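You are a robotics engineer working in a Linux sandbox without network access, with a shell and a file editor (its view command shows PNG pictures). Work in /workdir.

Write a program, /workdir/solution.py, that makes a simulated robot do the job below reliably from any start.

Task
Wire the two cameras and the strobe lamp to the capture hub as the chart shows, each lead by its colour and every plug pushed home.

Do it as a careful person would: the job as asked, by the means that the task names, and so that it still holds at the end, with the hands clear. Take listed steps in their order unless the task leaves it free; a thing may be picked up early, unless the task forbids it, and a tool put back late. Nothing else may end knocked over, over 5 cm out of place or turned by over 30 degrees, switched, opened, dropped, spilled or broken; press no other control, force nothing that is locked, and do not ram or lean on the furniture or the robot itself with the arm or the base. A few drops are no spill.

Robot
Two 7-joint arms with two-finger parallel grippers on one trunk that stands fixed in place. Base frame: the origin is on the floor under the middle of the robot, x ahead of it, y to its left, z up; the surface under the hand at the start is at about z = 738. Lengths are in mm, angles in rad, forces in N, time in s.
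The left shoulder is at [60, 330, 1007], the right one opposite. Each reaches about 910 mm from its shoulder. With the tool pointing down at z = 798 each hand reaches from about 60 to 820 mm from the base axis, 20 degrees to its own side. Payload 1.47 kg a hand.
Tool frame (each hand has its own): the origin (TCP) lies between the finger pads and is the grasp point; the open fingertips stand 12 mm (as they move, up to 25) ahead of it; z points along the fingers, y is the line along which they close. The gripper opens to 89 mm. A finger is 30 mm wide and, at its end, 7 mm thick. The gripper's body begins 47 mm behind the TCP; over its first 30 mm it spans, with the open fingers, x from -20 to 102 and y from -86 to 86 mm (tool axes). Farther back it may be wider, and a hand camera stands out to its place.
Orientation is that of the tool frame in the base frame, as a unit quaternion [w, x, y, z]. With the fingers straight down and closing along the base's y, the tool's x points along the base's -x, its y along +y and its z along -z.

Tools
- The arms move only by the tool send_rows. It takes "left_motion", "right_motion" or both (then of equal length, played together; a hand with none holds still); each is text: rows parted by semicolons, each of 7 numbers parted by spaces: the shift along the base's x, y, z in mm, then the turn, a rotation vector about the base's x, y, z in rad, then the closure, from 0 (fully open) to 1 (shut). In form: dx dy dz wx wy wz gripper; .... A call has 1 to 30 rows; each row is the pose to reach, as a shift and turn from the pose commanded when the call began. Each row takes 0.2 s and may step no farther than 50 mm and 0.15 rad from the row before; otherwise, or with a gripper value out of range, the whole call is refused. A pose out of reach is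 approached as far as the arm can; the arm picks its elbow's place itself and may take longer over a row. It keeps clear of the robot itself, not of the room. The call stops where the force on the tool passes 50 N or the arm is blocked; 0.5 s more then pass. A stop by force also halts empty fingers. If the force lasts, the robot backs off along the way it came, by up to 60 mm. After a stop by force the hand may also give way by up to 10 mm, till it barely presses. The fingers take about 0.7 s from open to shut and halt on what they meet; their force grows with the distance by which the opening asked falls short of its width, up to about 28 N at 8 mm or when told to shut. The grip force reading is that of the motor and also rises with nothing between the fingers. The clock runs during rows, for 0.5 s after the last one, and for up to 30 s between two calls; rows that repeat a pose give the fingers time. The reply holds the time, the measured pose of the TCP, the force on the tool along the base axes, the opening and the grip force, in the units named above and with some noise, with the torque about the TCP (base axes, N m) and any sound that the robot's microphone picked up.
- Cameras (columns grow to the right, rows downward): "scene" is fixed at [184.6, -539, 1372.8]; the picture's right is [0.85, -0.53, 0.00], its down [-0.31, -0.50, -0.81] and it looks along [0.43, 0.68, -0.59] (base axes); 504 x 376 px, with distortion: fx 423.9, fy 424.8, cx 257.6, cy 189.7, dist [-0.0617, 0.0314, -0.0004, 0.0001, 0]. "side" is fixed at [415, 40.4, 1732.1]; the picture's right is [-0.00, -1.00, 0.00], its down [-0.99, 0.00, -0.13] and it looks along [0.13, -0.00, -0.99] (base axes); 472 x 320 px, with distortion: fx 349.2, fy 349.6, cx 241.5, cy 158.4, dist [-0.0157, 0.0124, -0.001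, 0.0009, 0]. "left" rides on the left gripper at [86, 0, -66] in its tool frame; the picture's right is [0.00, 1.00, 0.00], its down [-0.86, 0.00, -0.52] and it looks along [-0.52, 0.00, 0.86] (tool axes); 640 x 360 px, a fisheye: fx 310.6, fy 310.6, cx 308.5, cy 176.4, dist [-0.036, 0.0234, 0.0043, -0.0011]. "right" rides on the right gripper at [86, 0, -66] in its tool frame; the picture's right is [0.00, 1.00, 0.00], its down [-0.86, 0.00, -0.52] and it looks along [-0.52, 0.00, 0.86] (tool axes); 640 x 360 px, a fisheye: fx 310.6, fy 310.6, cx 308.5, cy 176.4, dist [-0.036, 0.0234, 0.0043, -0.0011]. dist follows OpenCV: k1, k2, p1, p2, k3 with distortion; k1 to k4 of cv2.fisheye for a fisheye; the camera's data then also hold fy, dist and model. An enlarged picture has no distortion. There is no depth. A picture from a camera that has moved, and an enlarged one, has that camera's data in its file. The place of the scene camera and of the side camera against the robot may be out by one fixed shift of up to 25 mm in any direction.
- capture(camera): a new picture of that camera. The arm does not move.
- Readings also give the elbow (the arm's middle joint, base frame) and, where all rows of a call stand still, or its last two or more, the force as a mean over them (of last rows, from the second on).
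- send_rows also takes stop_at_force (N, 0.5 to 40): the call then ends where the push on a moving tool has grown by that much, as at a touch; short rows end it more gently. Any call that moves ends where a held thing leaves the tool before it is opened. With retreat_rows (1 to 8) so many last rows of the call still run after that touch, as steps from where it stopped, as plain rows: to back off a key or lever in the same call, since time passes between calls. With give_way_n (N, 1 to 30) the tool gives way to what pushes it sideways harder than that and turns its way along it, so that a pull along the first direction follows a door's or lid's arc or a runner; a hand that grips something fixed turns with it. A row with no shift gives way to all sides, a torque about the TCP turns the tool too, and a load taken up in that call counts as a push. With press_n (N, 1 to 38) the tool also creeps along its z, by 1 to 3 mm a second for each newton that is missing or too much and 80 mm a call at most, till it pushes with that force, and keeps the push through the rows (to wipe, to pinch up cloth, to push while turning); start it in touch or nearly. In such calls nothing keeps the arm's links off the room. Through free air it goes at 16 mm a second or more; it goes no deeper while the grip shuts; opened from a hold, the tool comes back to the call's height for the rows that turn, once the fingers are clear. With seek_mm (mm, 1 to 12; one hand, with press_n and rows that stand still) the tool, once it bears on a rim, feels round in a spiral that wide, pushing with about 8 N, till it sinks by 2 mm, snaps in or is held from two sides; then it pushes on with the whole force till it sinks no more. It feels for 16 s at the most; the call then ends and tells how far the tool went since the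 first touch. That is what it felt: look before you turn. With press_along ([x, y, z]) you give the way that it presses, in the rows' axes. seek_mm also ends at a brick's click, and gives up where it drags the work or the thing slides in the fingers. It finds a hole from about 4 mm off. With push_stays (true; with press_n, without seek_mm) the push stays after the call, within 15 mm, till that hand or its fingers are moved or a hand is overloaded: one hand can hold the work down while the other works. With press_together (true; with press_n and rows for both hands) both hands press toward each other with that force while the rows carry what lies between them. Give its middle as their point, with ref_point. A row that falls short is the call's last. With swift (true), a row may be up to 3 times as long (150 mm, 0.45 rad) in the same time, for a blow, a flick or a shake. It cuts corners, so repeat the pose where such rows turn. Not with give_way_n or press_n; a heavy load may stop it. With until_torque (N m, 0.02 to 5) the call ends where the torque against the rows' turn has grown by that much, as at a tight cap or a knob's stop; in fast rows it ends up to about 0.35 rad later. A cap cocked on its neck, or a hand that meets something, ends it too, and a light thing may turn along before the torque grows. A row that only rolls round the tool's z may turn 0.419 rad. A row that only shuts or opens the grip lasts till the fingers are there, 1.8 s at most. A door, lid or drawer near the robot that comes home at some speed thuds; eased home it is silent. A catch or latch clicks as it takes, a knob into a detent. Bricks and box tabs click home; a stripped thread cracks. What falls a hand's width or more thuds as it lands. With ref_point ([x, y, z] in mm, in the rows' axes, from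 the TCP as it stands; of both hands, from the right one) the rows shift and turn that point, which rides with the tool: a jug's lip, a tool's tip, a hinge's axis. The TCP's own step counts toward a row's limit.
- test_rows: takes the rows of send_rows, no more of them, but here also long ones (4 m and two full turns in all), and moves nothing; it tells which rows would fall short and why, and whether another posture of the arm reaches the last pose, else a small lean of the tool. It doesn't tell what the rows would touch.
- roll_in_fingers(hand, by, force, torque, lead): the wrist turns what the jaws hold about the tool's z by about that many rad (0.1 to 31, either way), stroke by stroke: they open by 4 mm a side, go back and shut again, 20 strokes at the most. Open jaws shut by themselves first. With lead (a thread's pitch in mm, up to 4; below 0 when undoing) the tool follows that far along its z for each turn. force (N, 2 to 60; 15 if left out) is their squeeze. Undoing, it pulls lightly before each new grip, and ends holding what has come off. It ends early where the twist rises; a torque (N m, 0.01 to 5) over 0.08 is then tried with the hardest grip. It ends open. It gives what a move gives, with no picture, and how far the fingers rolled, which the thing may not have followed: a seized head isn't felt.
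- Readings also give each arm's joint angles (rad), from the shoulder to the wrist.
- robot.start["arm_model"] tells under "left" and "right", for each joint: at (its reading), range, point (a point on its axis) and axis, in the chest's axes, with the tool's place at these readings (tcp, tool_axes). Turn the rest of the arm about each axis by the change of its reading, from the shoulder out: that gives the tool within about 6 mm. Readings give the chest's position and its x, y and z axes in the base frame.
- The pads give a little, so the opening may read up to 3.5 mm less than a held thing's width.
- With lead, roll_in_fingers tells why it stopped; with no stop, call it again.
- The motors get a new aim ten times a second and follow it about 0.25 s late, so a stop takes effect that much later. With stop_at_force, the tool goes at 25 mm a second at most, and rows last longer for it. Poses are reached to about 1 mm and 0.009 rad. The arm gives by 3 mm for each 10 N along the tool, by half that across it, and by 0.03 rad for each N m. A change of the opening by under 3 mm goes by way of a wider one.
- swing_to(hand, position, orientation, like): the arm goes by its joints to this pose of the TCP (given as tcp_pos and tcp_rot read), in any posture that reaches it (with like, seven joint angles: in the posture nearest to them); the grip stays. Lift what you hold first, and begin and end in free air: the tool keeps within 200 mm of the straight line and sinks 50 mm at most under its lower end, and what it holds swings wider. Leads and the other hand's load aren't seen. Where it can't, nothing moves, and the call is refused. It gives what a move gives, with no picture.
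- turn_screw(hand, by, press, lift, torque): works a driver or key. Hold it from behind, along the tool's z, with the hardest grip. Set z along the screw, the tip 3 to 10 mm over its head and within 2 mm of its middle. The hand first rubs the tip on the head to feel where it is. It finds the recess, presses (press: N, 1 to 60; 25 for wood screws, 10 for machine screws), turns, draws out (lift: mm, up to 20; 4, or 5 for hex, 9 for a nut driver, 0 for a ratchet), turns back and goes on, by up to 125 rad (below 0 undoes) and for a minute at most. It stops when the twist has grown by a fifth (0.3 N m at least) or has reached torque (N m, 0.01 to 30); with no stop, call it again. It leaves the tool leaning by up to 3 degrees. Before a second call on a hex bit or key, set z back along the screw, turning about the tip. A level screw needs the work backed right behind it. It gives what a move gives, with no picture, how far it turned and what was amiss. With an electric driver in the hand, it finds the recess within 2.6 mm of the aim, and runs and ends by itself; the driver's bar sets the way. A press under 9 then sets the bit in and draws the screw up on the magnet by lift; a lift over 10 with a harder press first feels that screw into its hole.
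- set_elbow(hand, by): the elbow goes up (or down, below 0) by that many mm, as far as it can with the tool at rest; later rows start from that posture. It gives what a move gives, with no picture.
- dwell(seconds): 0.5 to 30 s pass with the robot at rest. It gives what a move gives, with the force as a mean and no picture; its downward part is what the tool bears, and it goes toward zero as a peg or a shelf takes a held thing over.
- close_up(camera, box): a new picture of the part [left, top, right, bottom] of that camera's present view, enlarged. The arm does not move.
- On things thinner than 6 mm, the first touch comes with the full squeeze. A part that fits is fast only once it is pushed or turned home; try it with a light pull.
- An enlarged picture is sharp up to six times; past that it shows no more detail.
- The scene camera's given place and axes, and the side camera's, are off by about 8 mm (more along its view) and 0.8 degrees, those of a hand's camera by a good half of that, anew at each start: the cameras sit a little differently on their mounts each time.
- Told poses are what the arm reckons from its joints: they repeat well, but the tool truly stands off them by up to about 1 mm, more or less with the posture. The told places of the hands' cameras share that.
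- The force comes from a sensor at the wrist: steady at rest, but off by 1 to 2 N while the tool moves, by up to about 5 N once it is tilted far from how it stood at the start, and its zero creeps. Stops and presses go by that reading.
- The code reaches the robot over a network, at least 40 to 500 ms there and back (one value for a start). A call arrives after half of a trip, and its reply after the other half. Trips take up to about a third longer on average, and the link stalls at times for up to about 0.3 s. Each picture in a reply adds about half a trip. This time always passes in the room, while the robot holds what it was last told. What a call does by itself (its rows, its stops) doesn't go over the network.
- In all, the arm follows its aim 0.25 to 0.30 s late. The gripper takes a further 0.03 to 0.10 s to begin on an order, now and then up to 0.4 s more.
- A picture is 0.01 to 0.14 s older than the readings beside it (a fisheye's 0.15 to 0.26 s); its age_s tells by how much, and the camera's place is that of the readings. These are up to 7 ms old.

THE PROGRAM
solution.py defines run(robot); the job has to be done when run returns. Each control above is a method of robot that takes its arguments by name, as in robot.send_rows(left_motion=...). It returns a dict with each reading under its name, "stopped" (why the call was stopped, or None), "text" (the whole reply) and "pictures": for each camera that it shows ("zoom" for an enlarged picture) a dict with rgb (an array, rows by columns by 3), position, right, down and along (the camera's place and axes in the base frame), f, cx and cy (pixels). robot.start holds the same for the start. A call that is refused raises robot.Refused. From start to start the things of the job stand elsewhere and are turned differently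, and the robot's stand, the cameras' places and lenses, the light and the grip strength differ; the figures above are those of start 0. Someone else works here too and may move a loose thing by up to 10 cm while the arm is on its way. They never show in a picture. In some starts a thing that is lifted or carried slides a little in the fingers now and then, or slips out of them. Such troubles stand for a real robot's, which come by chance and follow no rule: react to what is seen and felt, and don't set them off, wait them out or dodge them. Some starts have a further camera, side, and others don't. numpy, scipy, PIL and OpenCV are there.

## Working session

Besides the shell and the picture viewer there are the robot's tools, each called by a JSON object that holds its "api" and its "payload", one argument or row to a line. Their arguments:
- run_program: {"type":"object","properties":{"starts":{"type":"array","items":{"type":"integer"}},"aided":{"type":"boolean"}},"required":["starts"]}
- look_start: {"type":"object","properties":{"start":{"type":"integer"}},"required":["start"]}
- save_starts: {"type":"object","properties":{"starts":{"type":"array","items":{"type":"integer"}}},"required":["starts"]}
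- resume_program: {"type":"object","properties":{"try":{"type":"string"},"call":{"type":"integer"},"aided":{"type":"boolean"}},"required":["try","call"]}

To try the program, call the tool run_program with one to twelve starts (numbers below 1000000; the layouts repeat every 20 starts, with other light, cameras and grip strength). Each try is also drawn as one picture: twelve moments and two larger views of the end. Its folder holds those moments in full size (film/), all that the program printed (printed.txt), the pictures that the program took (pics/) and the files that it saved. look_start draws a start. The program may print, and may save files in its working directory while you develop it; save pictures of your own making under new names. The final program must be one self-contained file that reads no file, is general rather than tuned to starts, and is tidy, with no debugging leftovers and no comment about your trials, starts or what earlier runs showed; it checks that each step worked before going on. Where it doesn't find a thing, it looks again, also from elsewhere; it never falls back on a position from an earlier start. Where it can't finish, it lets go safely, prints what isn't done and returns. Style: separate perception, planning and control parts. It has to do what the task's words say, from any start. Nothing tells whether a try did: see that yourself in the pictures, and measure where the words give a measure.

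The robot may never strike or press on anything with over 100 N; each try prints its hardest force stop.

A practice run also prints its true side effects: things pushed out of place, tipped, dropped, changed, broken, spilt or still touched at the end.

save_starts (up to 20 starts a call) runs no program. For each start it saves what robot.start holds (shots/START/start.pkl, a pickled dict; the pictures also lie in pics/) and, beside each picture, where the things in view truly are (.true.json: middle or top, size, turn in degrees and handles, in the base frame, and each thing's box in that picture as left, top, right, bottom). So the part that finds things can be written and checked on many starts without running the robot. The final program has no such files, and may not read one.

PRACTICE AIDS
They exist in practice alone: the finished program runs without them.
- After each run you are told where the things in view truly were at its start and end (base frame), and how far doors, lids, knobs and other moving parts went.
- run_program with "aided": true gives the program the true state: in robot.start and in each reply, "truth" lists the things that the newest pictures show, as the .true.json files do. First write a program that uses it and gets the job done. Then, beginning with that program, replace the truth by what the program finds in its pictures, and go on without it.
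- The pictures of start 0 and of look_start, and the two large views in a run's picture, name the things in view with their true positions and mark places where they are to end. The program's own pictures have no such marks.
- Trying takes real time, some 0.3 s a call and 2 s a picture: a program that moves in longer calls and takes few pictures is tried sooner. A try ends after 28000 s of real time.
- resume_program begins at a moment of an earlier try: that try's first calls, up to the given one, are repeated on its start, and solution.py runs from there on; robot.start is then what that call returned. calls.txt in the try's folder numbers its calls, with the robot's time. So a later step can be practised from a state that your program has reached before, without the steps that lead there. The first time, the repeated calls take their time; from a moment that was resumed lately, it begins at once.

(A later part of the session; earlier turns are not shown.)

```bash
cd /workdir; sed -n 420,900p solution.py
```

```text
    return None


def find_seated_plug(view, colour, socket):
    """The plug's pose in that socket's axes, by its rear; None where no plug is in it."""
    fits = [fit_plug([view], colour, socket.moved(-gap), np.array([4, 1, 0.5, 0.02, 0.02, 0.04]),
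                     lambda points: points[:, 0] < -24) for gap in (0.0, 6.0)]
    plug, share = max(fits, key=lambda fit: fit[1])
    return socket.inverse() * plug if share > 0.6 else None


def plug_stencils(yaw, cell):
    """Weights around a body's middle that sum to 1: over a plug lying at that yaw, and around it."""
    span = np.arange(-40.0, 40.1, cell)
    along, across = np.moveaxis(grid(span, span) @ attitude(yaw)[:2, :2], -1, 0)
    along, across = along - BODY_LENGTH / 2, np.abs(across)
    inside = [(0.75, (along < -1) & (along > 1 - BODY_LENGTH) & (across < 6.5)),
              (0.25, (along < -BODY_LENGTH) & (along > -PLUG_LENGTH - 4) & (across < 2.5))]
    around = [(0.3, (along < -BODY_LENGTH - 4) & (along > -PLUG_LENGTH - 6) & (across > 5.5) & (across < 10)),
              (0.4, (along > 2) & (along < 10) & (across < 8)),
              (0.3, (along < 0) & (along > -BODY_LENGTH) & (across > 9) & (across < 14))]
    return [np.float32(sum(weight * part / part.sum() for weight, part in parts)) for parts in (inside, around)]


def silhouette(view, solids):
    """The pixels that these convex solids cover."""
    mask = np.zeros(view.rgb.shape[:2], np.float32)
    for corners in solids:
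        cv2.fillConvexPoly(mask, cv2.convexHull(np.int32(np.round(view.project(corners)).clip(-5000, 5000))), 1.0)
    return mask


def fixtures(row, wired):
    """The two coloured cameras and the seated plugs, as solids."""
    foot = -SOCKET_HEIGHT
    boxes = [((0, DEVICE_DEPTH), (middle - width / 2, middle + width / 2), (foot, foot + DEVICE_HEIGHT))
             for name, (middle, width) in DEVICES.items() if "camera" in name]
    boxes += [((-FLANGE, 0), across, (foot, foot + 4)) for _, across, _ in boxes]
    boxes += [((-PLUG_LENGTH, 0), (SOCKETS[name][0] - 9, SOCKETS[name][0] + 9), (-8, 8)) for name in wired]
    return [row.place(list(itertools.product(*box))) for box in boxes]


def find_plugs(view, colour, row, wired, count, near=None):
    """Poses of up to so many plugs of a colour that lie in front of the row, or right near a place."""
    cell, level = 1.25, BODY_HEIGHT / 2 - SOCKET_HEIGHT
    xs, ys = np.arange(-360.0, -FLANGE, cell), np.arange(-460.0, 400.0, cell)
    if near is not None:
        xs, ys = (np.arange(-55.0, 55.0, cell) + middle for middle in row.local(near)[:2])
    points = row.place(level_grid(xs, ys, level))
    fixed = silhouette(view, [solid for solid in fixtures(row, wired) if view.shows(solid).any()])
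    own = view.sample(view.colour(colour) * (1 - fixed), points)
    others = view.sample(np.maximum(view.other_colours(colour), fixed), points)
    region = ndimage.find_objects(np.uint8(ndimage.maximum_filter(ndimage.minimum_filter(own, 3) > 0.4, 41)))
    if not (count and region):
        return []
    points, own, others = points[region[0]], own[region[0]], others[region[0]]
    yaws, scores = np.arange(48) * np.pi / 24, []
    for inside, around in (plug_stencils(yaw, cell) for yaw in yaws):
        bare, covered, beside = (cv2.filter2D(image, -1, stencil, borderType=cv2.BORDER_CONSTANT)
                                 for image, stencil in ((own, inside), (others, inside), (own, around)))
        scores.append((bare > 0.45) * (bare + 0.9 * np.minimum(covered, 0.35) - 0.75 * beside))
    best, turn, found = np.max(scores, 0), np.argmax(scores, 0), []
    if near is not None:
        best[np.linalg.norm(points - near, axis=-1) > 22] = 0
    while len(found) < count and best.max() > 0.6:
        i, j = np.unravel_index(best.argmax(), best.shape)
        middle = Pose(points[i, j], row.axes @ attitude(yaws[turn[i, j]]))
        found.append(middle.moved(BODY_LENGTH / 2))
        away = np.abs(middle.local(points))
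        best[(away[..., 0] < 28) & (away[..., 1] < 12)] = 0
    return found


def trace_cable(views, colour, plug, table, length=104.0):
    """Points, CABLE_STEP apart, along the first stretch of the cable behind a lying plug."""
    images = [cv2.GaussianBlur(view.colour(colour) + 0.6 * view.other_colours(colour), (0, 0),
                               1.3 * view.pixels_per_mm(plug.at)) for view in views]
    turns, climbs = grid(np.linspace(-0.24, 0.24, 13), [-1.0, 0.0, 1.0]).reshape(-1, 2).T
    paths, headings, scores = plug.place([[[-PLUG_LENGTH, 0, 0]]]), plug.angles()[:1] + np.pi, np.zeros(1)
    for _ in range(int(length / CABLE_STEP)):
        headings = headings[:, None] + turns
        heights = np.maximum(paths[:, -1, 2:] + climbs, table + CABLE_RADIUS)
        ends = np.dstack([paths[:, -1:, :2] + CABLE_STEP * np.dstack([np.cos(headings), np.sin(headings)]), heights])
        fits = [np.where(view.shows(ends, 12), view.sample(image, ends), np.nan) for view, image in zip(views, images)]
        scores = scores[:, None] + np.nanmean([*fits, 0 * heights], 0) - 1.5 * turns ** 2 - 0.003 * (heights - table)
        order, states = np.argsort(-scores, None)[:3000], np.dstack([ends, 10 * headings]).reshape(-1, 4)
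        _, distinct = np.unique(np.round(states[order]), axis=0, return_index=True)
        kept = np.unravel_index(order[np.sort(distinct)[:200]], scores.shape)
        paths, headings, scores = np.hstack([paths[kept[0]], ends[kept][:, None]]), headings[kept], scores[kept]
    return paths[0]


def find_crossing(views, colour, plugs, table):
    """Where the cables behind a lead's two plugs cross: each one's place and way there. None where they do not."""
    cables = [trace_cable(views, colour, plug, table) for plug in plugs]
    gaps = np.linalg.norm(cables[0][:, None, :2] - cables[1][None, :, :2], axis=-1)
    strands = [(cable[index], np.gradient(cable, axis=0)[index] / CABLE_STEP)
               for cable, index in zip(cables, np.unravel_index(gaps.argmin(), gaps.shape))]
    return strands if gaps.min() < CABLE_STEP and abs(np.cross(strands[0][1], strands[1][1])[2]) > 0.3 else None


def upper_strand(view, colour, strands):
    """Which of two crossing strands lies on top: its shading runs through the crossing unbroken."""
    scale = view.pixels_per_mm(strands[0][0])
    inner = np.float32(ndimage.distance_transform_edt(view.colour(colour) > 0.5) > 0.5 * scale)
    light = cv2.GaussianBlur(np.log(view.rgb.sum(-1) + 30), (0, 0), 0.2 * scale)
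    breaks = []
    for place, way in strands:
        strip = place + grid(np.arange(-8, 8.1, 0.25), np.linspace(-1.2, 1.2, 7)) @ [way, np.cross(UP, way)]
        weights = view.sample(inner, strip)[1:]
        breaks.append(np.sum(weights * np.diff(view.sample(light, strip), axis=0) ** 2) / (weights.sum() + 1))
    return int(np.argmin(breaks))


def clear_spot(view, row, near):
    """The place on the table in front of the row, near that place along it, that lies farthest from all leads."""
    cell = 2.0
    xs, ys = np.arange(-260.0, 0, cell), np.arange(-200.0, 200, cell) + near
    points = row.place(level_grid(xs, ys, -SOCKET_HEIGHT))
    cover = sum(view.sample(view.colour(colour), points) for colour in LEADS)
    room = np.minimum(ndimage.distance_transform_edt(cover < 0.3) * cell, 40)
    inside = (np.abs(xs + 110) < 75)[:, None] & (np.abs(ys - near) < 90)
    return points.reshape(-1, 3)[np.argmax(room * inside - 0.01 * np.abs(ys - near))]


class Clutter:
    """What lies around a plug and its cable.

    At each of its places, tops is how high it may reach, low how high its low part, and solid whether it is a plug.
    """
    LEVELS = np.array([2.0, 5.0, 8.0, 12.0, 16.5, 20.0, 24.0, 28.0, 32.0, 36.0, 40.0, 44.0])

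    def __init__(self, views, colour, plug, cable, table, neighbours):
        self.table, frame = table, Pose(np.r_[plug.at[:2], table], attitude(plug.angles()[0]))
        floor = frame.place(level_grid(np.arange(-165.0, 60.0), np.arange(-85.0, 86.0), 0.0))
        points = np.concatenate([floor + level * UP for level in self.LEVELS])
        possible, seen = True, False
        for view in views:
            own, scale = silhouette(view, map(plug.place, (BODY[LEADS[colour]], SLEEVE))), view.pixels_per_mm(plug.at)
            cv2.polylines(own, [np.int32(np.round(view.project(cable)))], False, 1.0, int(5 * scale))
            own = cv2.dilate(own, np.ones((3, 3)), iterations=int(scale) + 1)
            same = view.colour(colour)
            strange, hidden = np.moveaxis(view.sample(np.dstack(
                [view.other_colours(colour) + same * (1 - own), same]), points) > 0.3, -1, 0)
            possible, seen = possible & (strange | hidden | ~view.shows(points)), seen | strange
        filled = (possible & seen).reshape(len(self.LEVELS), -1)
        floor = floor.reshape(-1, 3)
        solid = np.zeros(len(floor), bool)
        for name, pose in neighbours:
            x, y, _ = pose.local(floor).T
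            solid |= (x > -BODY_LENGTH - 2) & (x < 2) & (np.abs(y) < BODY_WIDTH[LEADS[name]] / 2 + 3)
            filled[:3] |= (x > 0) & (x < TIP_LENGTH[LEADS[name]]) & (np.abs(y) < RIM[LEADS[name]][0] / 2)
        taken = filled.any(0)
        heights = filled[:, taken] * (self.LEVELS[:, None] + CABLE_RADIUS)
        self.places, self.solid, self.tops, self.low = floor[taken], solid[taken], heights.max(0), heights[:4].max(0)


# =============================================================================
# Planning
# =============================================================================

# The chart: the colour of the lead that each socket takes. A lead's two sockets stand in the order of wiring.
CHART = {"hub FLASH": "yellow", "strobe FLASH": "yellow",
         "blue camera SYNC": "blue", "hub SYNC B": "blue",
         "hub SYNC A": "red", "red camera SYNC": "red",
         "hub DATA A": "green", "red camera DATA": "green",
         "hub DATA B": "orange", "blue camera DATA": "orange"}

# The yellow and the red loop would come to lie on the DATA leads, so these first wait behind them, at these places.
WAITING = {"red camera DATA": (-165.0, 212.0), "hub DATA A": (-175.0, 152.0),
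           "hub DATA B": (-165.0, -235.0), "blue camera DATA": (-185.0, -295.0)}
COVERS = {"yellow": "orange", "red": "green"}

USUAL_HAND = {"red": "left", "green": "left", "blue": "right", "yellow": "right", "orange": "right"}
WORK_MIDDLE = {"left": 130.0, "right": -150.0}
SURVEY_PLACES = ((0, 180), (-90, 110), (90, 230), (-200, 180))  # outward from there, and back from the row
GRIP_BACK = 21.0  # from a plug's front to the middle of the pads; with less, they would meet the device
STAND_OFF = 15.0  # of a held plug's tip before its socket, so that the camera sees the whole rim
OVER_PLUGS = BODY_HEIGHT + 3.0
COST_LIMITS = (420.0, 420.0, 1000.0, 2500.0)  # of a grasp, lap by lap; the dearer it is, the more it brushes


# ---- which plug goes where ----

def sockets_of(colour):
    """A lead's sockets, from left to right."""
    return [name for name in SOCKETS if CHART[name] == colour]


def pair_up(names, plugs, row, upper=None):
    """Pairs of an empty socket and a loose plug (both given from left to right), the best one first.

    Where the lead crosses itself, the plug of the upper strand goes first, if its way leads over the other one.
    """
    if upper is not None:
        beyond = SOCKETS[names[1 - upper]][0] - row.local(plugs[1 - upper].at)[1]
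        if (beyond if upper else -beyond) > 35:
            return [(names[1 - upper], plugs[upper])]
    if len(plugs) < len(names):
        return [(min(names, key=lambda name: np.linalg.norm(socket_pose(row, name).at - plugs[0].at)), plugs[0])]
    return sorted(zip(names, plugs), key=lambda pair: list(CHART).index(pair[0]))


def waiting_pose(row, name):
    return row.moved(*WAITING[name], -SOCKET_HEIGHT)


def still_to_lay_back(pairs, row, last):
    """The pairs whose plug is not at its waiting place: by turns, and first the one whose move opens the bend."""
    lean = sum(plug.axes[1, 0] for _, plug in pairs)
    away = [(name, plug) for name, plug in pairs if np.linalg.norm(waiting_pose(row, name).local(plug.at)[:2]) > 25]
    return sorted(away, key=lambda pair: (pair[0] == last, -lean * pair[1].at[1]))


# ---- what an arm can reach ----

def strain(hand, pose):
    """How near the arm is to the end of its reach or of its wrist's turn; up to 1 is comfortable."""
    shoulder = pose.local([60.0, 330.0 * SIDE[hand], 1007.0])
    wrist = np.r_[76 * shoulder[:2] / np.linalg.norm(shoulder[:2]), 247.0]
    stretch = np.linalg.norm(wrist - shoulder)
    bearing = np.arctan2(pose.at[1] - 330.0 * SIDE[hand], pose.at[0] - 60.0)
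    inward = SIDE[hand] * wrap(bearing - pose.angles()[0])
    return max(stretch / 634, np.hypot(stretch / 660, max(inward, 0) / 0.8), -inward / 2.4)


def view_pose(hand, at, yaw=0.0):
    """A pose at that place, leaning and turning outward as far as the arm needs."""
    poses = [Pose(at, attitude(yaw + turn * SIDE[hand], lean))
             for turn in (0, 0.2, 0.4) for lean in np.arange(0, 0.55, 0.05)]
    return min(poses, key=lambda pose: max(strain(hand, pose), 1))


def rest_pose(hand):
    return Pose(np.array([450.0, 440.0 * SIDE[hand], 980.0]), attitude(0.7 * SIDE[hand]))


# ---- grasps ----

def on_level(pose, height):
    return Pose(np.r_[pose.at[:2], height], attitude(pose.angles()[0]))


def footing(plug, table):
    """The level pose under a lying plug's front: on the table, or on the cable that it has come to rest on."""
    underside = plug.place([-GRIP_BACK, 0, 0])[2] - BODY_HEIGHT / 2
    return on_level(plug, underside if underside > table + 2.5 else table)


@dataclass
class Grasp:
    """A way of taking hold of a lead. The fingers come down open, or else shut at land and sweep to the spot."""
    spot: Pose  # under the middle of the pads, at the height on which the thing lies
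    pitch: float
    opening: float
    level: float = 2.0  # of the fingertips over the spot
    land: tuple = None  # in the spot's axes
    back: float = None  # from the plug's front to the spot; None on the cable
    bother: float = 0.0  # what it costs even where nothing is in its way

    @property
    def can_plug_in(self):
        return self.back is not None and self.back >= GRIP_BACK

    def hand(self, level=None, shift=(0.0, 0.0)):
        rise = (self.level if level is None else level) + PAD_HALF * np.sin(self.pitch)
        return Pose(self.spot.place([*shift, rise]), attitude(self.spot.angles()[0], self.pitch)).moved(z=FINGER_REACH)

    def held(self):
        """The plug's pose in the hand once the fingers have shut on it."""
        return self.hand().inverse() * self.spot.moved(self.back, 0, BODY_HEIGHT / 2)

    def bringing(self, plug, rest):
        """This grasp, moved so that the plug comes to that rest."""
        spot = rest * plug.inverse() * self.spot if self.back is None else rest.moved(-self.back)
        return replace(self, spot=on_level(spot, rest.at[2]), land=None)

    def resembles(self, other):
        starts = [grasp.spot.place([*(grasp.land or (0, 0)), 0]) for grasp in (self, other)]
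        return ((self.land is None) == (other.land is None) and np.linalg.norm(starts[0] - starts[1]) < 15
                and np.linalg.norm(self.spot.at - other.spot.at) < (9 if self.back else 30))


def plug_grasp(plug, width, pitch=0.0, skew=0.0, back=GRIP_BACK, slack=12.0, aside=0.0, level=2.0):
    """A grasp of the body of a plug, given by its footing. Skewed fingers turn the plug as they shut."""
    spot = plug.moved(-back, aside) * Pose(np.zeros(3), attitude(skew))
    opening = width / np.cos(skew) + 2 * PAD_HALF * np.tan(abs(skew)) + slack
    bother = 2 * abs(back - GRIP_BACK) + 90 * (back < GRIP_BACK) + 2 * (12 - slack) + 2 * abs(aside) + 12 * (level - 2)
    return Grasp(spot, pitch, opening, level, None, back, bother)


def plug_grasps(plug, width, pitch, skew):
    fits = ((12.0, 0.0), (7.0, 0.0), (4.5, 0.0), (7.0, 1.5), (7.0, -1.5))
    for back, (slack, aside), level in itertools.product((GRIP_BACK, 25.0, 29.0, 11.0, 2.0), fits, (2.0, 4.5)):
        yield plug_grasp(plug, width, pitch, skew, back, slack, aside, level)


def cable_grasps(hand, plug, cable, clutter):
    """Grasps by which to draw the plug back. That may hook its shoulders on a lead that lies across behind them."""
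    line = np.vstack([plug.place([[-BODY_LENGTH - back, 0, 0] for back in (0, 4, 8)]), cable])
    distances = np.linalg.norm(line[:, None, :2] - clutter.places[clutter.low > 0, :2], axis=-1)
    for index in range(2, len(cable) - 4, 2):
        ahead = cable[index - 2] - cable[index + 2]
        hooks = np.sum(distances[:min(index + 3, 12)].min(0) < 9) > 25
        for turn, opening in itertools.product((0, np.pi), (20.0, 13.0)):
            spot = on_level(Pose(cable[index], attitude(np.arctan2(ahead[1], ahead[0]) + turn)), clutter.table)
            bother = 110 + 2 * index - opening + 120 * hooks
            grasps = [Grasp(spot, pitch, opening, 1.2, bother=bother) for pitch in (0.0, 0.1, 0.2, 0.3)]
            yield min(grasps, key=lambda grasp: max(strain(hand, grasp.hand()), 0.97))


def sweeps(grasp, sleeves):
    """The same grasp, reached by pushing raised cables aside. They are stiff near the sleeves of seated plugs."""
    stiff = sum(max(0, 65 - np.linalg.norm((sleeve - grasp.spot.at)[:2])) for sleeve in sleeves)
    for distance, turn in [(0.0, 0.0), *itertools.product((8.0, 16.0, 24.0, 34.0, 46.0), np.arange(8) * np.pi / 4)]:
        yield replace(grasp, land=(distance * np.cos(turn), distance * np.sin(turn)),
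                      bother=grasp.bother + 20 + 0.8 * distance + 4 * stiff)


def overlap(places, heights, solid, level, half):
    """The volume of clutter (places in the hand's axes) in the way of the fingers, or between them, from a level up."""
    (along, across), heights = np.abs(places[:, :2]).T, heights + places[:, 2]
    pads = (along < PAD_HALF + 1) & (across < half + PAD_THICKNESS + 1)
    bosses = (along < BOSS_HALF) & (across < half + BOSS_THICKNESS + 1) & ~pads
    return (np.where(across[pads] < half, 2, 1) @ np.clip(heights[pads] - level, 0, 6)
            + np.where(solid[bosses], 3, 0.25) @ np.clip(heights[bosses] - level - BOSS_RISE, 0, 6))


def grasp_cost(grasp, clutter):
    places = grasp.spot.local(clutter.places)
    if grasp.land is None:
        return grasp.bother + overlap(places, clutter.tops, clutter.solid, grasp.level, grasp.opening / 2)
    return (grasp.bother + overlap(places - [*grasp.land, 0], clutter.tops, clutter.solid, OVER_PLUGS, 1.0)
            + overlap(places, clutter.low, clutter.solid, grasp.level, grasp.opening / 2))


def hits_fixtures(hand, opening, row, wired):
    """Whether the hand would meet a device or a seated plug at this pose or on its way down to it."""
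    half = opening / 2
    parts = [(PAD_HALF, half + PAD_THICKNESS, 0), (BOSS_HALF, half + BOSS_THICKNESS, BOSS_RISE),
             (14, half + 20, 44), (10, half + 36, 58), (10, half + 58, 64), (26, 62, 72)]
    points = hand.place([[x * length, y * width, rise - FINGER_REACH] for length, width, rise in parts
                         for x in np.linspace(-1, 1, 5) for y in np.linspace(-1, 1, 7)])
    x, y, z = (row.local(points) + [0, 0, SOCKET_HEIGHT]).T
    housing = (x > -2) & (z < DEVICE_HEIGHT + 2) | (x > -FLANGE - 1) & (z < 7)
    seated = (x > -PLUG_LENGTH - 4) & (z < SOCKET_HEIGHT + 8)
    return (any(np.any(housing & (np.abs(y - middle) < width / 2 + 2)) for middle, width in DEVICES.values())
            or any(np.any(seated & (np.abs(y - SOCKETS[name][0]) < 10)) for name in wired))


def feasible(grasp, hand, row, wired):
    poses = [(grasp.hand(), grasp.opening)] + ([(grasp.hand(OVER_PLUGS, grasp.land), 0.0)] if grasp.land else [])
    return all(strain(hand, pose) < 1.015 and not hits_fixtures(pose, opening, row, wired) for pose, opening in poses)


def choose_grasp(grasps, hand, clutter, row, wired, tried, limit):
    """The cheapest of the grasps or their sweeps that is feasible and unlike those tried in vain, and its cost."""
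    sleeves = [socket_pose(row, name).place([-PLUG_LENGTH, 0, 0]) for name in wired]
    best, lowest = None, limit
    for grasp in sorted(grasps, key=lambda grasp: grasp.bother):
        if grasp.bother < lowest and feasible(grasp, hand, row, wired):
            for option in (grasp, *sweeps(grasp, sleeves)):
                if option.bother < lowest:
                    cost = grasp_cost(option, clutter) + 100 * sum(map(option.resembles, tried))
                    if cost < lowest and feasible(option, hand, row, wired):
                        best, lowest = option, cost
    return best, lowest


def choose_hand(plug, socket, usual):
    """The hand, its lean and its skew with which the plug can be taken and pushed home, or None."""
    options = itertools.product(SIDE, np.arange(0, 0.36, 0.05), np.arange(-0.75, 0.76, 0.125))
    for hand, pitch, skew in sorted(options, key=lambda o: 0.15 * (o[0] != usual) + o[1] + 0.4 * abs(o[2])):
        grasp = plug_grasp(plug, 0.0, pitch, skew)
        seat = socket * grasp.held().inverse()
        poses = (grasp.hand(), grasp.hand(60), seat.shifted(8 * socket.axes[:, 0]), seat.shifted(25 * UP))
        if all(strain(hand, pose) < 1 for pose in poses):
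            return hand, pitch, skew
    return None


# ---- moving what is held ----

def back_off(grasp, clutter):
    """How far the held plug has to be drawn back before it is lifted, so that its tip hooks nothing."""
    if grasp.land and grasp.land[0] < -5:
        return 20 - grasp.land[0]
    x, y, _ = grasp.spot.local(clutter.places).T
    return 22.0 * (np.sum((x > PAD_HALF) & (x < grasp.back + 14) & (np.abs(y) < 7) & (clutter.tops > 10)) > 10)


def choose_rest(grasp, plug, hand, clutter, row, wired, name):
    """Where to draw a plug so that it lies free and can be taken for that socket: toward the end that is held."""
    socket, width = socket_pose(row, name), BODY_WIDTH[SOCKETS[name][1]]
    heading = wrap(plug.angles()[0] - row.angles()[0])
    lengths = range(-75, -14, 15) if grasp.back is None else range(10, 56, 15)
    best, lowest = plug, np.inf
    for x, y, share in itertools.product(lengths, range(-45, 46, 15), (0.0, 0.5)):
        spot = Pose(grasp.spot.at + plug.axes @ [x, y, 0], attitude(-share * heading) @ grasp.spot.axes)
        rest = spot * grasp.spot.inverse() * plug if grasp.back is None else spot.moved(grasp.back)
        rest = on_level(rest, clutter.table)
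        then, passing = plug_grasp(rest, width, slack=20.0), spot.local(clutter.places)
        cost = grasp_cost(then, clutter) + 0.5 * abs(x) + 1.5 * abs(y) + 15 * share + max(
            overlap(passing - part * spot.local(grasp.spot.at), clutter.tops, clutter.solid, 5.0, 2.0)
            for part in (0.0, 0.3, 0.6))
        if cost < lowest and feasible(grasp.bringing(plug, rest), hand, row, wired):
            ahead, along, _ = row.local(rest.at)
            cost += 300 * (hits_fixtures(then.hand(), then.opening, row, wired) or not choose_hand(rest, socket, hand))
            cost += 600 * (not (-210 < ahead < -30 and -315 < along < 265))
            if cost < lowest:
                best, lowest = rest, cost
    return best


# =============================================================================
# Control
# =============================================================================

CARRY_HEIGHT, CLEAR_HEIGHT = 82.0, 105.0  # of the TCP over the table: above the seated plugs, and above the devices


class Trouble(Exception):
    """A step did not work; the hand is empty and clear again."""


class Path:
    """Poses and openings for an arm, one for each row."""

    def __init__(self, arm):
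        self.rows = [(arm.aim, arm.opening)]

    @property
    def end(self):
        return self.rows[-1][0]

    def to(self, pose, step=45.0, opening=None):
        start, was = self.rows[-1]
        shift, turn = pose.at - start.at, Rotation.from_matrix(pose.axes @ start.axes.T).as_rotvec()
        count = int(max(np.linalg.norm(shift) / step, np.linalg.norm(turn) / 0.14)) + 1
        for part in np.arange(1, count + 1) / count:
            between = Pose(start.at + part * shift, Rotation.from_rotvec(part * turn).as_matrix() @ start.axes)
            self.rows.append((between, was if opening is None else opening))
        return self

    def by(self, shift, step=45.0):
        return self.to(self.end.shifted(shift), step)

    def up_to(self, height, step=45.0):
        return self.by((height - self.end.at[2]) * UP, step) if height > self.end.at[2] + 1 else self

    def hold(self, opening=None):
        return self.to(self.end, opening=opening)


class Arm:
    """One arm with its gripper and camera. aim is the pose that it was last told to take."""
    TOOL_IN_HAND = np.diag([-1.0, 1.0, -1.0])
    ROOMY_POSTURE = [-1.2, 0.5, 1.3, 2.1, -0.4, 1.2, -2.6]

    def __init__(self, robot, hand):
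        self.robot, self.hand, self.reading = robot, hand, robot.start
        self.aim, self.opening = self.pose, self.width
        self.mount, self.ground = np.zeros(6), TABLE_TINT
        self.first_view = View(robot.start["pictures"][hand])
        self.camera = self.pose.inverse() * self.first_view.told
        self.row = None  # the row of devices as this arm has measured it
        self.snapped = False  # whether a plug has been heard to snap in

    @property
    def pose(self):
        w, x, y, z = self.reading[self.hand + "_tcp_rot"]
        axes = Rotation.from_quat([x, y, z, w]).as_matrix() @ self.TOOL_IN_HAND
        return Pose(np.array(self.reading[self.hand + "_tcp_pos"], float), axes)

    @property
    def force(self):
        return np.array(self.reading[self.hand + "_ft_force"], float)

    @property
    def width(self):
        return self.reading[self.hand + "_gripper_width"]
```

```bash
cd /workdir; sed -n 900,1392p solution.py
```

```text
        return self.reading[self.hand + "_gripper_width"]

    @property
    def table(self):
        return self.row.at[2] - SOCKET_HEIGHT

    @property
    def joints(self):
        return self.reading[self.hand + "_joint angles"]

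    @property
    def wound(self):
        """Whether the elbow has passed over the shoulder; the joints then run toward their ends."""
        return self.joints[1] < 0.1 or self.joints[6] > 0.5

    def path(self):
        return Path(self)

    def follow(self, path, pressing=False, **guard):
        """Sends the path's rows; tells whether the arm got through them without a stop."""
        for first in range(1, len(path.rows), 30):
            rows = path.rows[first:first + 30]
            motion = ";".join(" ".join(f"{value:.4f}" for value in (
                *(pose.at - self.aim.at), *Rotation.from_matrix(pose.axes @ self.aim.axes.T).as_rotvec(),
                np.clip(1 - opening / FULL_OPENING, 0, 1))) for pose, opening in rows)
            self.reading = self.robot.send_rows(**{self.hand + "_motion": motion}, **guard)
            self.aim, self.opening = rows[-1]
            self.snapped |= "snap" in self.reading["text"]
            miss = self.aim.inverse() * self.pose
            miss = np.r_[miss.at, Rotation.from_matrix(miss.axes).as_rotvec()]
            free = not pressing and np.linalg.norm(self.force) < 4
            if self.reading["stopped"] or free and np.linalg.norm(miss / np.repeat([4, 0.04], 3)) > 1:
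                self.aim = self.pose
                return False
            if free:
                self.aim = self.aim.nudged(0.15 * miss)
        return True

    def keep_elbow_down(self):
        if not self.wound and self.joints[1] < 0.55:
            self.reading = self.robot.set_elbow(hand=self.hand, by=-70)

    def unwind(self, pose):
        """Swings a wound arm to that pose, in a roomy posture."""
        if self.wound:
            x, y, z, w = Rotation.from_matrix(pose.axes @ self.TOOL_IN_HAND).as_quat()
            try:
                self.reading = self.robot.swing_to(hand=self.hand, position=pose.at.tolist(),
                                                   orientation=[w, x, y, z], like=self.ROOMY_POSTURE)
            except self.robot.Refused as refusal:
                print("the", self.hand, "arm keeps its posture:", refusal)
            self.aim = self.pose

    def look(self):
        return View(self.robot.capture(camera=self.hand)["pictures"][self.hand], self.mount, self.ground)

    def look_at(self, point, width):
        """An enlarged picture that shows so many mm around a point."""
        camera = (self.pose * self.camera).nudged(self.mount)
        limits = np.array(self.first_view.rgb.shape[1::-1])
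        size = int(min(width * self.first_view.focal[0] / np.linalg.norm(point - camera.at), limits.min()))
        corner = np.clip(self.first_view.project(point, camera) - size / 2, 0, limits - size).astype(int)
        reply = self.robot.close_up(camera=self.hand, box=[*corner.tolist(), *(corner + size).tolist()])
        return View(reply["pictures"]["zoom"], self.mount, self.ground)


class Bench:
    """The two arms, how they get about, and how they measure where the devices stand."""

    def __init__(self, robot):
        self.arms = {hand: Arm(robot, hand) for hand in SIDE}
        self.row, self.active = None, None

    @property
    def table(self):
        return TABLE_GUESS if self.row is None else self.row.at[2] - SOCKET_HEIGHT

    def travel(self, arm, pose, opening=None):
        """Goes to a pose above the things on the table."""
        arm.follow(arm.path().up_to(self.table + CLEAR_HEIGHT).to(pose, opening=opening).hold())
        arm.keep_elbow_down()

    def let_go(self, arm, opening):
        arm.follow(arm.path().hold(opening).up_to(self.table + CLEAR_HEIGHT, 30))

    def use(self, hand):
        """That hand's arm, ready for work, with the other one out of its way."""
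        arm = self.arms[hand]
        if hand != self.active:
            for other in self.arms.values():
                if other is not arm:
                    self.travel(other, rest_pose(other.hand))
            self.active = hand
        if self.row is not None and arm.wound:
            self.rise(arm)
        if self.row is not None and arm.row is None:
            self.calibrate(arm)
        return arm

    def rise(self, arm, aside=0.0, back=180.0):
        """Goes high over that arm's side of the table, where there is room to swing."""
        along = WORK_MIDDLE[arm.hand] + aside * SIDE[arm.hand]
        self.travel(arm, view_pose(arm.hand, self.row.place([-back, along, 260.0 - SOCKET_HEIGHT])), FULL_OPENING)
        arm.unwind(arm.aim)

    def survey(self, arm, *place):
        self.rise(arm, *place)
        return arm.look()

    def withdraw(self):
        for hand, arm in self.arms.items():
            self.let_go(arm, max(arm.width + 8, 30.0))
            self.travel(arm, rest_pose(hand), FULL_OPENING)

    def find_devices(self):
        views = [arm.first_view for arm in self.arms.values()]
        for hand, arm in self.arms.items():
            self.travel(arm, rest_pose(hand))
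            arm.unwind(rest_pose(hand))
        row = find_row(views, TABLE_GUESS)
        for ahead, hand in itertools.product((450.0, 550.0), SIDE):
            if row is None:
                arm = self.use(hand)
                self.travel(arm, view_pose(hand, np.array([ahead, 130.0 * SIDE[hand], 1060.0])))
                views.append(arm.look())
                row = find_row(views, TABLE_GUESS)
        if row is None:
            raise Trouble("the devices are not found")
        self.row = row
        for arm in self.arms.values():
            arm.ground = table_tint(arm.first_view, row)

    def see_fingers(self, arm):
        for back, aside in itertools.product((190.0, 230.0), (0.0, -30.0, -60.0)):
            along = WORK_MIDDLE[arm.hand] + aside * SIDE[arm.hand]
            self.travel(arm, view_pose(arm.hand, self.row.place([-back, along, 70.0])), 0.0)
            view = arm.look_at(arm.pose.place(FINGER_CORNERS.mean(0)), 66)
            pixels = find_finger_corners(view, arm.pose)
            if pixels is not None:
                return view, arm.pose.place(FINGER_CORNERS), pixels
        raise Trouble("the camera does not show the fingertips")

    def see_sockets(self, arm):
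        sightings = []
        for back, aside, up in ((50, 20, 60), (110, -10, 140), (130, -40, 65), (60, 50, 100), (90, -70, 100)):
            along = WORK_MIDDLE[arm.hand] + aside * SIDE[arm.hand]
            self.travel(arm, view_pose(arm.hand, self.row.place([-back, along, up])), FULL_OPENING)
            view = arm.look_at(self.row.place([0, along, 0]), 190 if up > 80 else 170)
            pixels = find_sockets(view, self.row, 18.0)
            if len(pixels) > 1:
                sightings.append((view, pixels))
            if len(sightings) == 3:
                return sightings
        raise Trouble("the sockets are not found")

    def feel_table(self, arm, row):
        spot = clear_spot(self.survey(arm), row, WORK_MIDDLE[arm.hand])
        touch = view_pose(arm.hand, spot + SHUT_REACH * UP)
        self.travel(arm, touch.shifted(80 * UP), 0.0)
        arm.follow(arm.path().to(touch.shifted(3 * UP), 25))
        free = arm.force[2]
        for depth in (5.0, 2.0, 2.0):
            arm.follow(arm.path().by(-depth * UP, 2).hold().hold(), pressing=True)
            if arm.force[2] - free > 2:
                return min(arm.pose.place([x, 0, -SHUT_REACH])[2] for x in (-13.5, 13.5))
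        return None

    def calibrate(self, arm):
        """Measures the camera's mount and the row by sight, and the table's height by touch."""
        fingers, sightings = self.see_fingers(arm), self.see_sockets(arm)
        arm.mount, row = fit_rig(fingers, sightings, self.row)
        arm.mount, arm.row = fit_rig(fingers, sightings, self.row, self.feel_table(arm, row))
        self.row = arm.row


@dataclass
class Pick:
    """A loose plug on the table, and how an arm is to take it for a socket."""
    arm: Arm
    name: str
    plug: Pose
    clutter: Clutter
    grasp: Grasp


class Job:
    def __init__(self, bench):
        self.bench = bench
        self.wired = set()  # sockets that hold their plug
        self.home = set()  # those where it was last seen pushed home
        self.seats = {}  # the gap that the camera showed right after a plug was felt to go home
        self.tried = []  # the grasps since the last plug went in
        self.cost_limit = COST_LIMITS[0]
        self.last = None  # the socket whose plug was last laid back

    def empty(self, colour):
        return [name for name in sockets_of(colour) if name not in self.wired]

    # ---- finding a plug ----

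    def find(self, colour):
        """A survey, all loose plugs that it shows, and those of that colour from left to right."""
        arm, names = self.bench.use(USUAL_HAND[colour]), self.empty(colour)
        for wanted, place in itertools.product(range(len(names), 0, -1), SURVEY_PLACES):
            survey = self.bench.survey(arm, *place)
            loose = [(lead, plug) for lead in LEADS
                     for plug in find_plugs(survey, lead, arm.row, self.wired, len(self.empty(lead)))]
            plugs = sorted((plug for lead, plug in loose if lead == colour), key=lambda plug: -plug.at[1])
            if len(plugs) >= wanted:
                return survey, loose, plugs
        raise Trouble(f"no loose {colour} plug is found")

    def upper_plug(self, survey, colour, plugs):
        """Where a loose lead crosses itself, the index of the plug whose cable lies on top; else None."""
        arm = self.bench.use(USUAL_HAND[colour])
        strands = len(plugs) == 2 and find_crossing([survey], colour, plugs, arm.table)
        if not strands:
            return None
        view = arm.look_at(strands[0][0], 130)
        strands = find_crossing([view], colour, plugs, arm.table)
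        return strands and upper_strand(view, colour, strands)

    def study(self, name, plug, survey, loose):
        """Looks closely at a plug, from more sides where it does not lie free; gives the Pick for it, or None."""
        colour, bench = CHART[name], self.bench
        neighbours = [(lead, other) for lead, other in loose if other is not plug]
        hand, _, skew = (choose_hand(on_level(plug, bench.table), socket_pose(bench.row, name), USUAL_HAND[colour])
                         or ("left" if plug.at[1] > 0 else "right", 0.0, -plug.angles()[0]))
        arm, views = bench.use(hand), []
        frame = Pose(plug.at, attitude(plug.angles()[0] + skew))
        for places, lift in (([(0, 0, 125)], 0.3), ([(0, 60, 115), (-70, 0, 100), (0, -60, 115)], 2.0)):
            for place in places:
                bench.travel(arm, view_pose(hand, frame.place(place), frame.angles()[0]), FULL_OPENING)
                views.append(arm.look_at(plug.place([-32.0 - 4 * len(views), 0, 8.0]), 135 + 10 * len(views)))
            if len(views) == 1:
                seen = find_plugs(views[0], colour, arm.row, self.wired, 1, plug.place([-BODY_LENGTH / 2, 0, 0]))
                if not seen:
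                    raise Trouble(f"the {colour} plug is not where it was seen")
                plug = seen[0]
            plug, share = fit_plug(views, colour, plug, np.array([5, 5, lift, 0.02, 0.04 * lift, 0.2]))
            flat, cable = footing(plug, arm.table), trace_cable([survey, *views], colour, plug, arm.table)
            clutter = Clutter([survey, *views], colour, plug, cable, arm.table, neighbours)
            grasps = list(cable_grasps(hand, flat, cable, clutter))
            choice = choose_hand(flat, socket_pose(arm.row, name), hand)
            if choice and choice[0] == hand:
                grasps += plug_grasps(flat, BODY_WIDTH[LEADS[colour]], *choice[1:])
            grasp, cost = choose_grasp(grasps, hand, clutter, arm.row, self.wired, self.tried, self.cost_limit)
            if cost < 15 and share > 0.7:
                break
        return Pick(arm, name, flat, clutter, grasp) if grasp and share > 0.45 else None

    def first_pick(self, pairs, survey, loose):
        """The Pick for the first of these pairs whose plug can be taken safely, or None."""
        return next(filter(None, (self.study(name, plug, survey, loose) for name, plug in pairs)), None)

    # ---- handling a plug on the table ----

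    def take(self, pick):
        """Shuts the fingers on the plug or on its cable."""
        arm, grasp, colour = pick.arm, pick.grasp, CHART[pick.name]
        self.tried.append(grasp)
        first = grasp.hand(OVER_PLUGS, grasp.land or (0, 0))
        self.bench.travel(arm, first.shifted(45 * UP), 0.0 if grasp.land else grasp.opening)
        path = arm.path().to(first, 20)
        if grasp.land:
            path.to(grasp.hand(OVER_PLUGS), 7).hold(grasp.opening)
        arm.follow(path.to(grasp.hand(), 6).hold(), pressing=True, stop_at_force=6)
        miss = arm.pose.at - grasp.hand().at
        if np.linalg.norm(miss[:2]) > 3 or miss[2] + grasp.level > 6.5:
            self.bench.let_go(arm, arm.opening if miss[2] < 8 else arm.width)
            raise Trouble(f"the fingers met something beside the {colour} plug")
        arm.follow(arm.path().hold(0.0), pressing=True)
        width = BODY_WIDTH[LEADS[colour]]
        if not (1.5 if grasp.back is None else width - 1.2) < arm.width < width + 1.2:
            self.bench.let_go(arm, grasp.opening)
            raise Trouble(f"the fingers did not shut on the {colour} lead alone")

    def move(self, pick, rest):
        """Takes the plug or its cable, brings the plug to that rest on the table, and lets go."""
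        arm, goal = pick.arm, pick.grasp.bringing(pick.plug, rest)
        self.take(pick)
        path, end = arm.path().by(3 * UP), goal.hand(max(goal.level, 2.0))
        arm.follow(path.to(end.shifted((path.end.at[2] - end.at[2]) * UP), 15).to(end, 15).hold(), stop_at_force=3.5)
        self.bench.let_go(arm, goal.opening)

    def put_back(self, arm, path):
        """Takes the held plug back along the path by which it came, and leaves it on the table."""
        reached = np.argmin([np.linalg.norm(pose.at - arm.pose.at) for pose, _ in path.rows])
        back = arm.path()
        for pose, _ in path.rows[reached::-1]:
            back.to(pose)
        arm.follow(back.hold(), pressing=True, stop_at_force=20)
        self.bench.let_go(arm, arm.width + 6)

    # ---- plugging in ----

    def check_hold(self, arm):
        if arm.width < 10:
            self.bench.let_go(arm, 20.0)
            raise Trouble("the plug slipped out of the fingers")

    def carry(self, pick, goal):
        """Lifts the held plug, carries it over the seated ones to the hand's goal, and gives that path."""
        arm, ahead = pick.arm, pick.arm.row.axes[:, 0]
        path = arm.path().by(2 * UP).by(-back_off(pick.grasp, pick.clutter) * pick.grasp.spot.axes[:, 0], 15)
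        path.up_to(arm.table + CARRY_HEIGHT, 20)
        if len(self.empty(CHART[pick.name])) == 1:  # the loop is to spread in front of the plugs that wait behind it
            path.to(Pose(path.end.at + max((goal.at - path.end.at) @ ahead - 10, 0) * ahead, goal.axes), 25)
        path.to(goal.shifted((path.end.at[2] - goal.at[2]) * UP), 25).to(goal, 15).hold()
        arrived = arm.follow(path, stop_at_force=5)
        self.check_hold(arm)
        if not arrived and np.linalg.norm(arm.pose.at - goal.at) > 8:
            self.put_back(arm, path)
            raise Trouble("the lead snagged")
        return path

    def aim_plug(self, arm, colour, socket, held):
        """The socket's pose and the plug's pose in the hand, as the camera shows them from before the socket."""
        def look():
            view = arm.look_at(arm.pose.place(held.place([-12.0, 0, 0])), 72)
            plug = fit_held_plug(view, colour, arm.pose * held)
            return view, plug and arm.pose.inverse() * plug

        kind, before = LEADS[colour], arm.aim
        view, seen = look()
        centre = SocketPatch(view, socket, kind, 3.0).locate(least=0.8)
        if seen is None:  # it may not stand out against its camera
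            arm.follow(arm.path().by(25 * UP).by(40 * socket.axes[:, 1]).hold())
            _, seen = look()
            arm.follow(arm.path().by(-40 * socket.axes[:, 1]).to(before, 15).hold())
        self.check_hold(arm)
        if seen is not None:
            held = Pose(seen.place([TIP_LENGTH[kind], 0, 0]), attitude(0, seen.angles()[1])).moved(-TIP_LENGTH[kind])
        return socket if centre is None else Pose(centre, socket.axes), held

    def enter(self, arm, colour, socket, held):
        """Brings the held plug's tip into the socket; gives the hand's pose with the plug home, or None."""
        tip, ahead = TIP_LENGTH[LEADS[colour]], socket.axes[:, 0]
        for attempt in range(3):
            target, held = self.aim_plug(arm, colour, socket, held)
            seat = target * held.inverse()
            if strain(arm.hand, seat) > 1.015:
                return None
            path = arm.path().to(seat.shifted(-(tip + 3) * ahead), 10).hold().to(seat.shifted(ahead), 2.0)
            arm.snapped = False
            arm.follow(path, pressing=True, stop_at_force=14)
            if attempt and (seat.at - arm.pose.at) @ ahead > tip - 3.5 and arm.width > 10:
                arm.follow(arm.path().hold(), pressing=True, press_n=14, seek_mm=4, press_along=ahead.tolist())
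                arm.aim = arm.pose
            self.check_hold(arm)
            gap = (seat.at - arm.pose.at) @ ahead
            if gap < tip - 3.5:
                return seat
            arm.follow(arm.path().by(-(tip + STAND_OFF - gap) * ahead, 10).hold())
        return None

    def push_home(self, arm, name, seat):
        """Pushes past the seat by what the arm gives, and lets go; tells whether the plug snapped in or bore hard."""
        ahead = arm.row.axes[:, 0]
        for beyond in (8.0, 12.0):
            arm.follow(arm.path().by(((seat.at - arm.aim.at) @ ahead + beyond) * ahead, 3).hold(), pressing=True)
            firm = arm.snapped or -arm.force @ ahead > 22
            if firm:
                break
        path = arm.path().by((arm.pose.at - arm.aim.at) @ ahead * ahead).hold(BODY_WIDTH[SOCKETS[name][1]] + 8)
        arm.follow(path.by(-2 * ahead).up_to(arm.table + CLEAR_HEIGHT, 30))
        return firm

    def plug_in(self, pick):
        arm, name, held = pick.arm, pick.name, pick.grasp.held()
        socket = socket_pose(arm.row, name)
        self.take(pick)
        path = self.carry(pick, socket.moved(-TIP_LENGTH[SOCKETS[name][1]] - STAND_OFF) * held.inverse())
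        seat = self.enter(arm, CHART[name], socket, held)
        if seat is None:
            self.put_back(arm, path)
            raise Trouble(f"the plug did not enter {name}")
        self.tried.clear()
        self.wired.add(name)
        self.seats.pop(name, None)
        self.push_home(arm, name, seat)
        self.inspect(name, arm.snapped)

    # ---- checking a seated plug ----

    def see_seat(self, arm, name):
        """The pose of that socket's plug in the socket's axes, or None where no view shows one."""
        socket = socket_pose(arm.row, name)
        for aside in (0.0, 30.0, -30.0):
            self.bench.travel(arm, view_pose(arm.hand, socket.place([0, aside, 100])), FULL_OPENING)
            plug = find_seated_plug(arm.look_at(socket.place([-28, 0, 0]), 80), CHART[name], socket)
            if plug is not None:
                return plug
        return None

    def push_again(self, arm, name, gap):
        """Takes a fresh grip of the plug in that socket and pushes it; tells whether it was felt to be home."""
        socket, width = socket_pose(arm.row, name), BODY_WIDTH[SOCKETS[name][1]]
        seats = [plug_grasp(socket.moved(z=-BODY_HEIGHT / 2), width, pitch, level=0.0).hand()
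                 for pitch in np.arange(0, 0.4, 0.05)]
        seat = min(seats, key=lambda pose: max(strain(arm.hand, pose), 0.985))
        grip = seat.shifted(-gap * socket.axes[:, 0])
        arm.snapped = False
        self.bench.travel(arm, grip.shifted(45 * UP), width + 14)
        arm.follow(arm.path().to(grip, 10).hold(), stop_at_force=6)
        if np.linalg.norm(arm.pose.at - grip.at) < 4:
            arm.follow(arm.path().hold(0.0), pressing=True)
            if abs(arm.width - width) < 2:
                return self.push_home(arm, name, seat)
        self.bench.let_go(arm, width + 14)
        return False

    def inspect(self, name, felt_home=False):
        """Looks whether that socket's plug is home and straight, and pushes it again where it is not."""
        arm = self.bench.use("left" if SOCKETS[name][0] > 20 else "right")
        self.home.discard(name)
        for attempt in range(3):
            plug = self.see_seat(arm, name)
            if plug is None:
                if not felt_home:
                    self.wired.discard(name)
                return
            gap = -plug.at[0]
            if felt_home:
                self.seats[name] = min(gap, 1.5)
            doubtful = name not in self.seats or abs(plug.angles()[0]) > 0.06
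            if gap < self.seats.get(name, 0.0) + 1.3 and (attempt or not doubtful):
                self.home.add(name)
                return
            if attempt < 2:
                felt_home = self.push_again(arm, name, gap)

    # ---- the whole job ----

    def lay_back_one(self, colour):
        """Moves one plug of that lead to its waiting place; tells whether there may be more to do."""
        survey, loose, plugs = self.find(colour)
        pairs = pair_up(self.empty(colour), plugs, self.bench.row)
        pick = self.first_pick(still_to_lay_back(pairs, self.bench.row, self.last), survey, loose)
        if pick:
            self.last = pick.name
            self.move(pick, waiting_pose(pick.arm.row, pick.name))
        return pick is not None

    def wire_one(self, colour):
        """Plugs in one end of that lead, or else draws it to a better place; tells whether there may be more to do."""
        survey, loose, plugs = self.find(colour)
        pairs = pair_up(self.empty(colour), plugs, self.bench.row, self.upper_plug(survey, colour, plugs))
        pick = self.first_pick(pairs, survey, loose)
        if pick is None:
            print(f"the {colour} lead cannot be taken safely as it lies")
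        elif pick.grasp.can_plug_in:
            self.plug_in(pick)
        else:
            hand, row = pick.arm.hand, pick.arm.row
            self.move(pick, choose_rest(pick.grasp, pick.plug, hand, pick.clutter, row, self.wired, pick.name))
        return pick is not None and bool(self.empty(colour))

    def repeat(self, step, colour, times):
        for _ in range(times):
            try:
                if not step(colour):
                    return
            except Trouble as trouble:
                print(trouble)

    def work(self):
        self.bench.find_devices()
        for lap, limit in enumerate(COST_LIMITS):
            self.cost_limit = limit
            for colour in dict.fromkeys(CHART.values()):
                if lap == 0 and colour in COVERS:
                    self.repeat(self.lay_back_one, COVERS[colour], 4)
                if self.empty(colour):
                    self.repeat(self.wire_one, colour, 8)
                self.tried.clear()
            for name in reversed(SOCKETS):
                if name in self.wired:
                    self.inspect(name)
            if len(self.home) == len(SOCKETS):
                return


def run(robot):
    bench = Bench(robot)
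    job = Job(bench)
    try:
        job.work()
    except (Trouble, robot.Refused) as trouble:
        print("stopped:", trouble)
    bench.withdraw()
    undone = [name for name in SOCKETS if name not in job.home]
    print("not done: " + ", ".join(undone) if undone else "all ten plugs are home")
```

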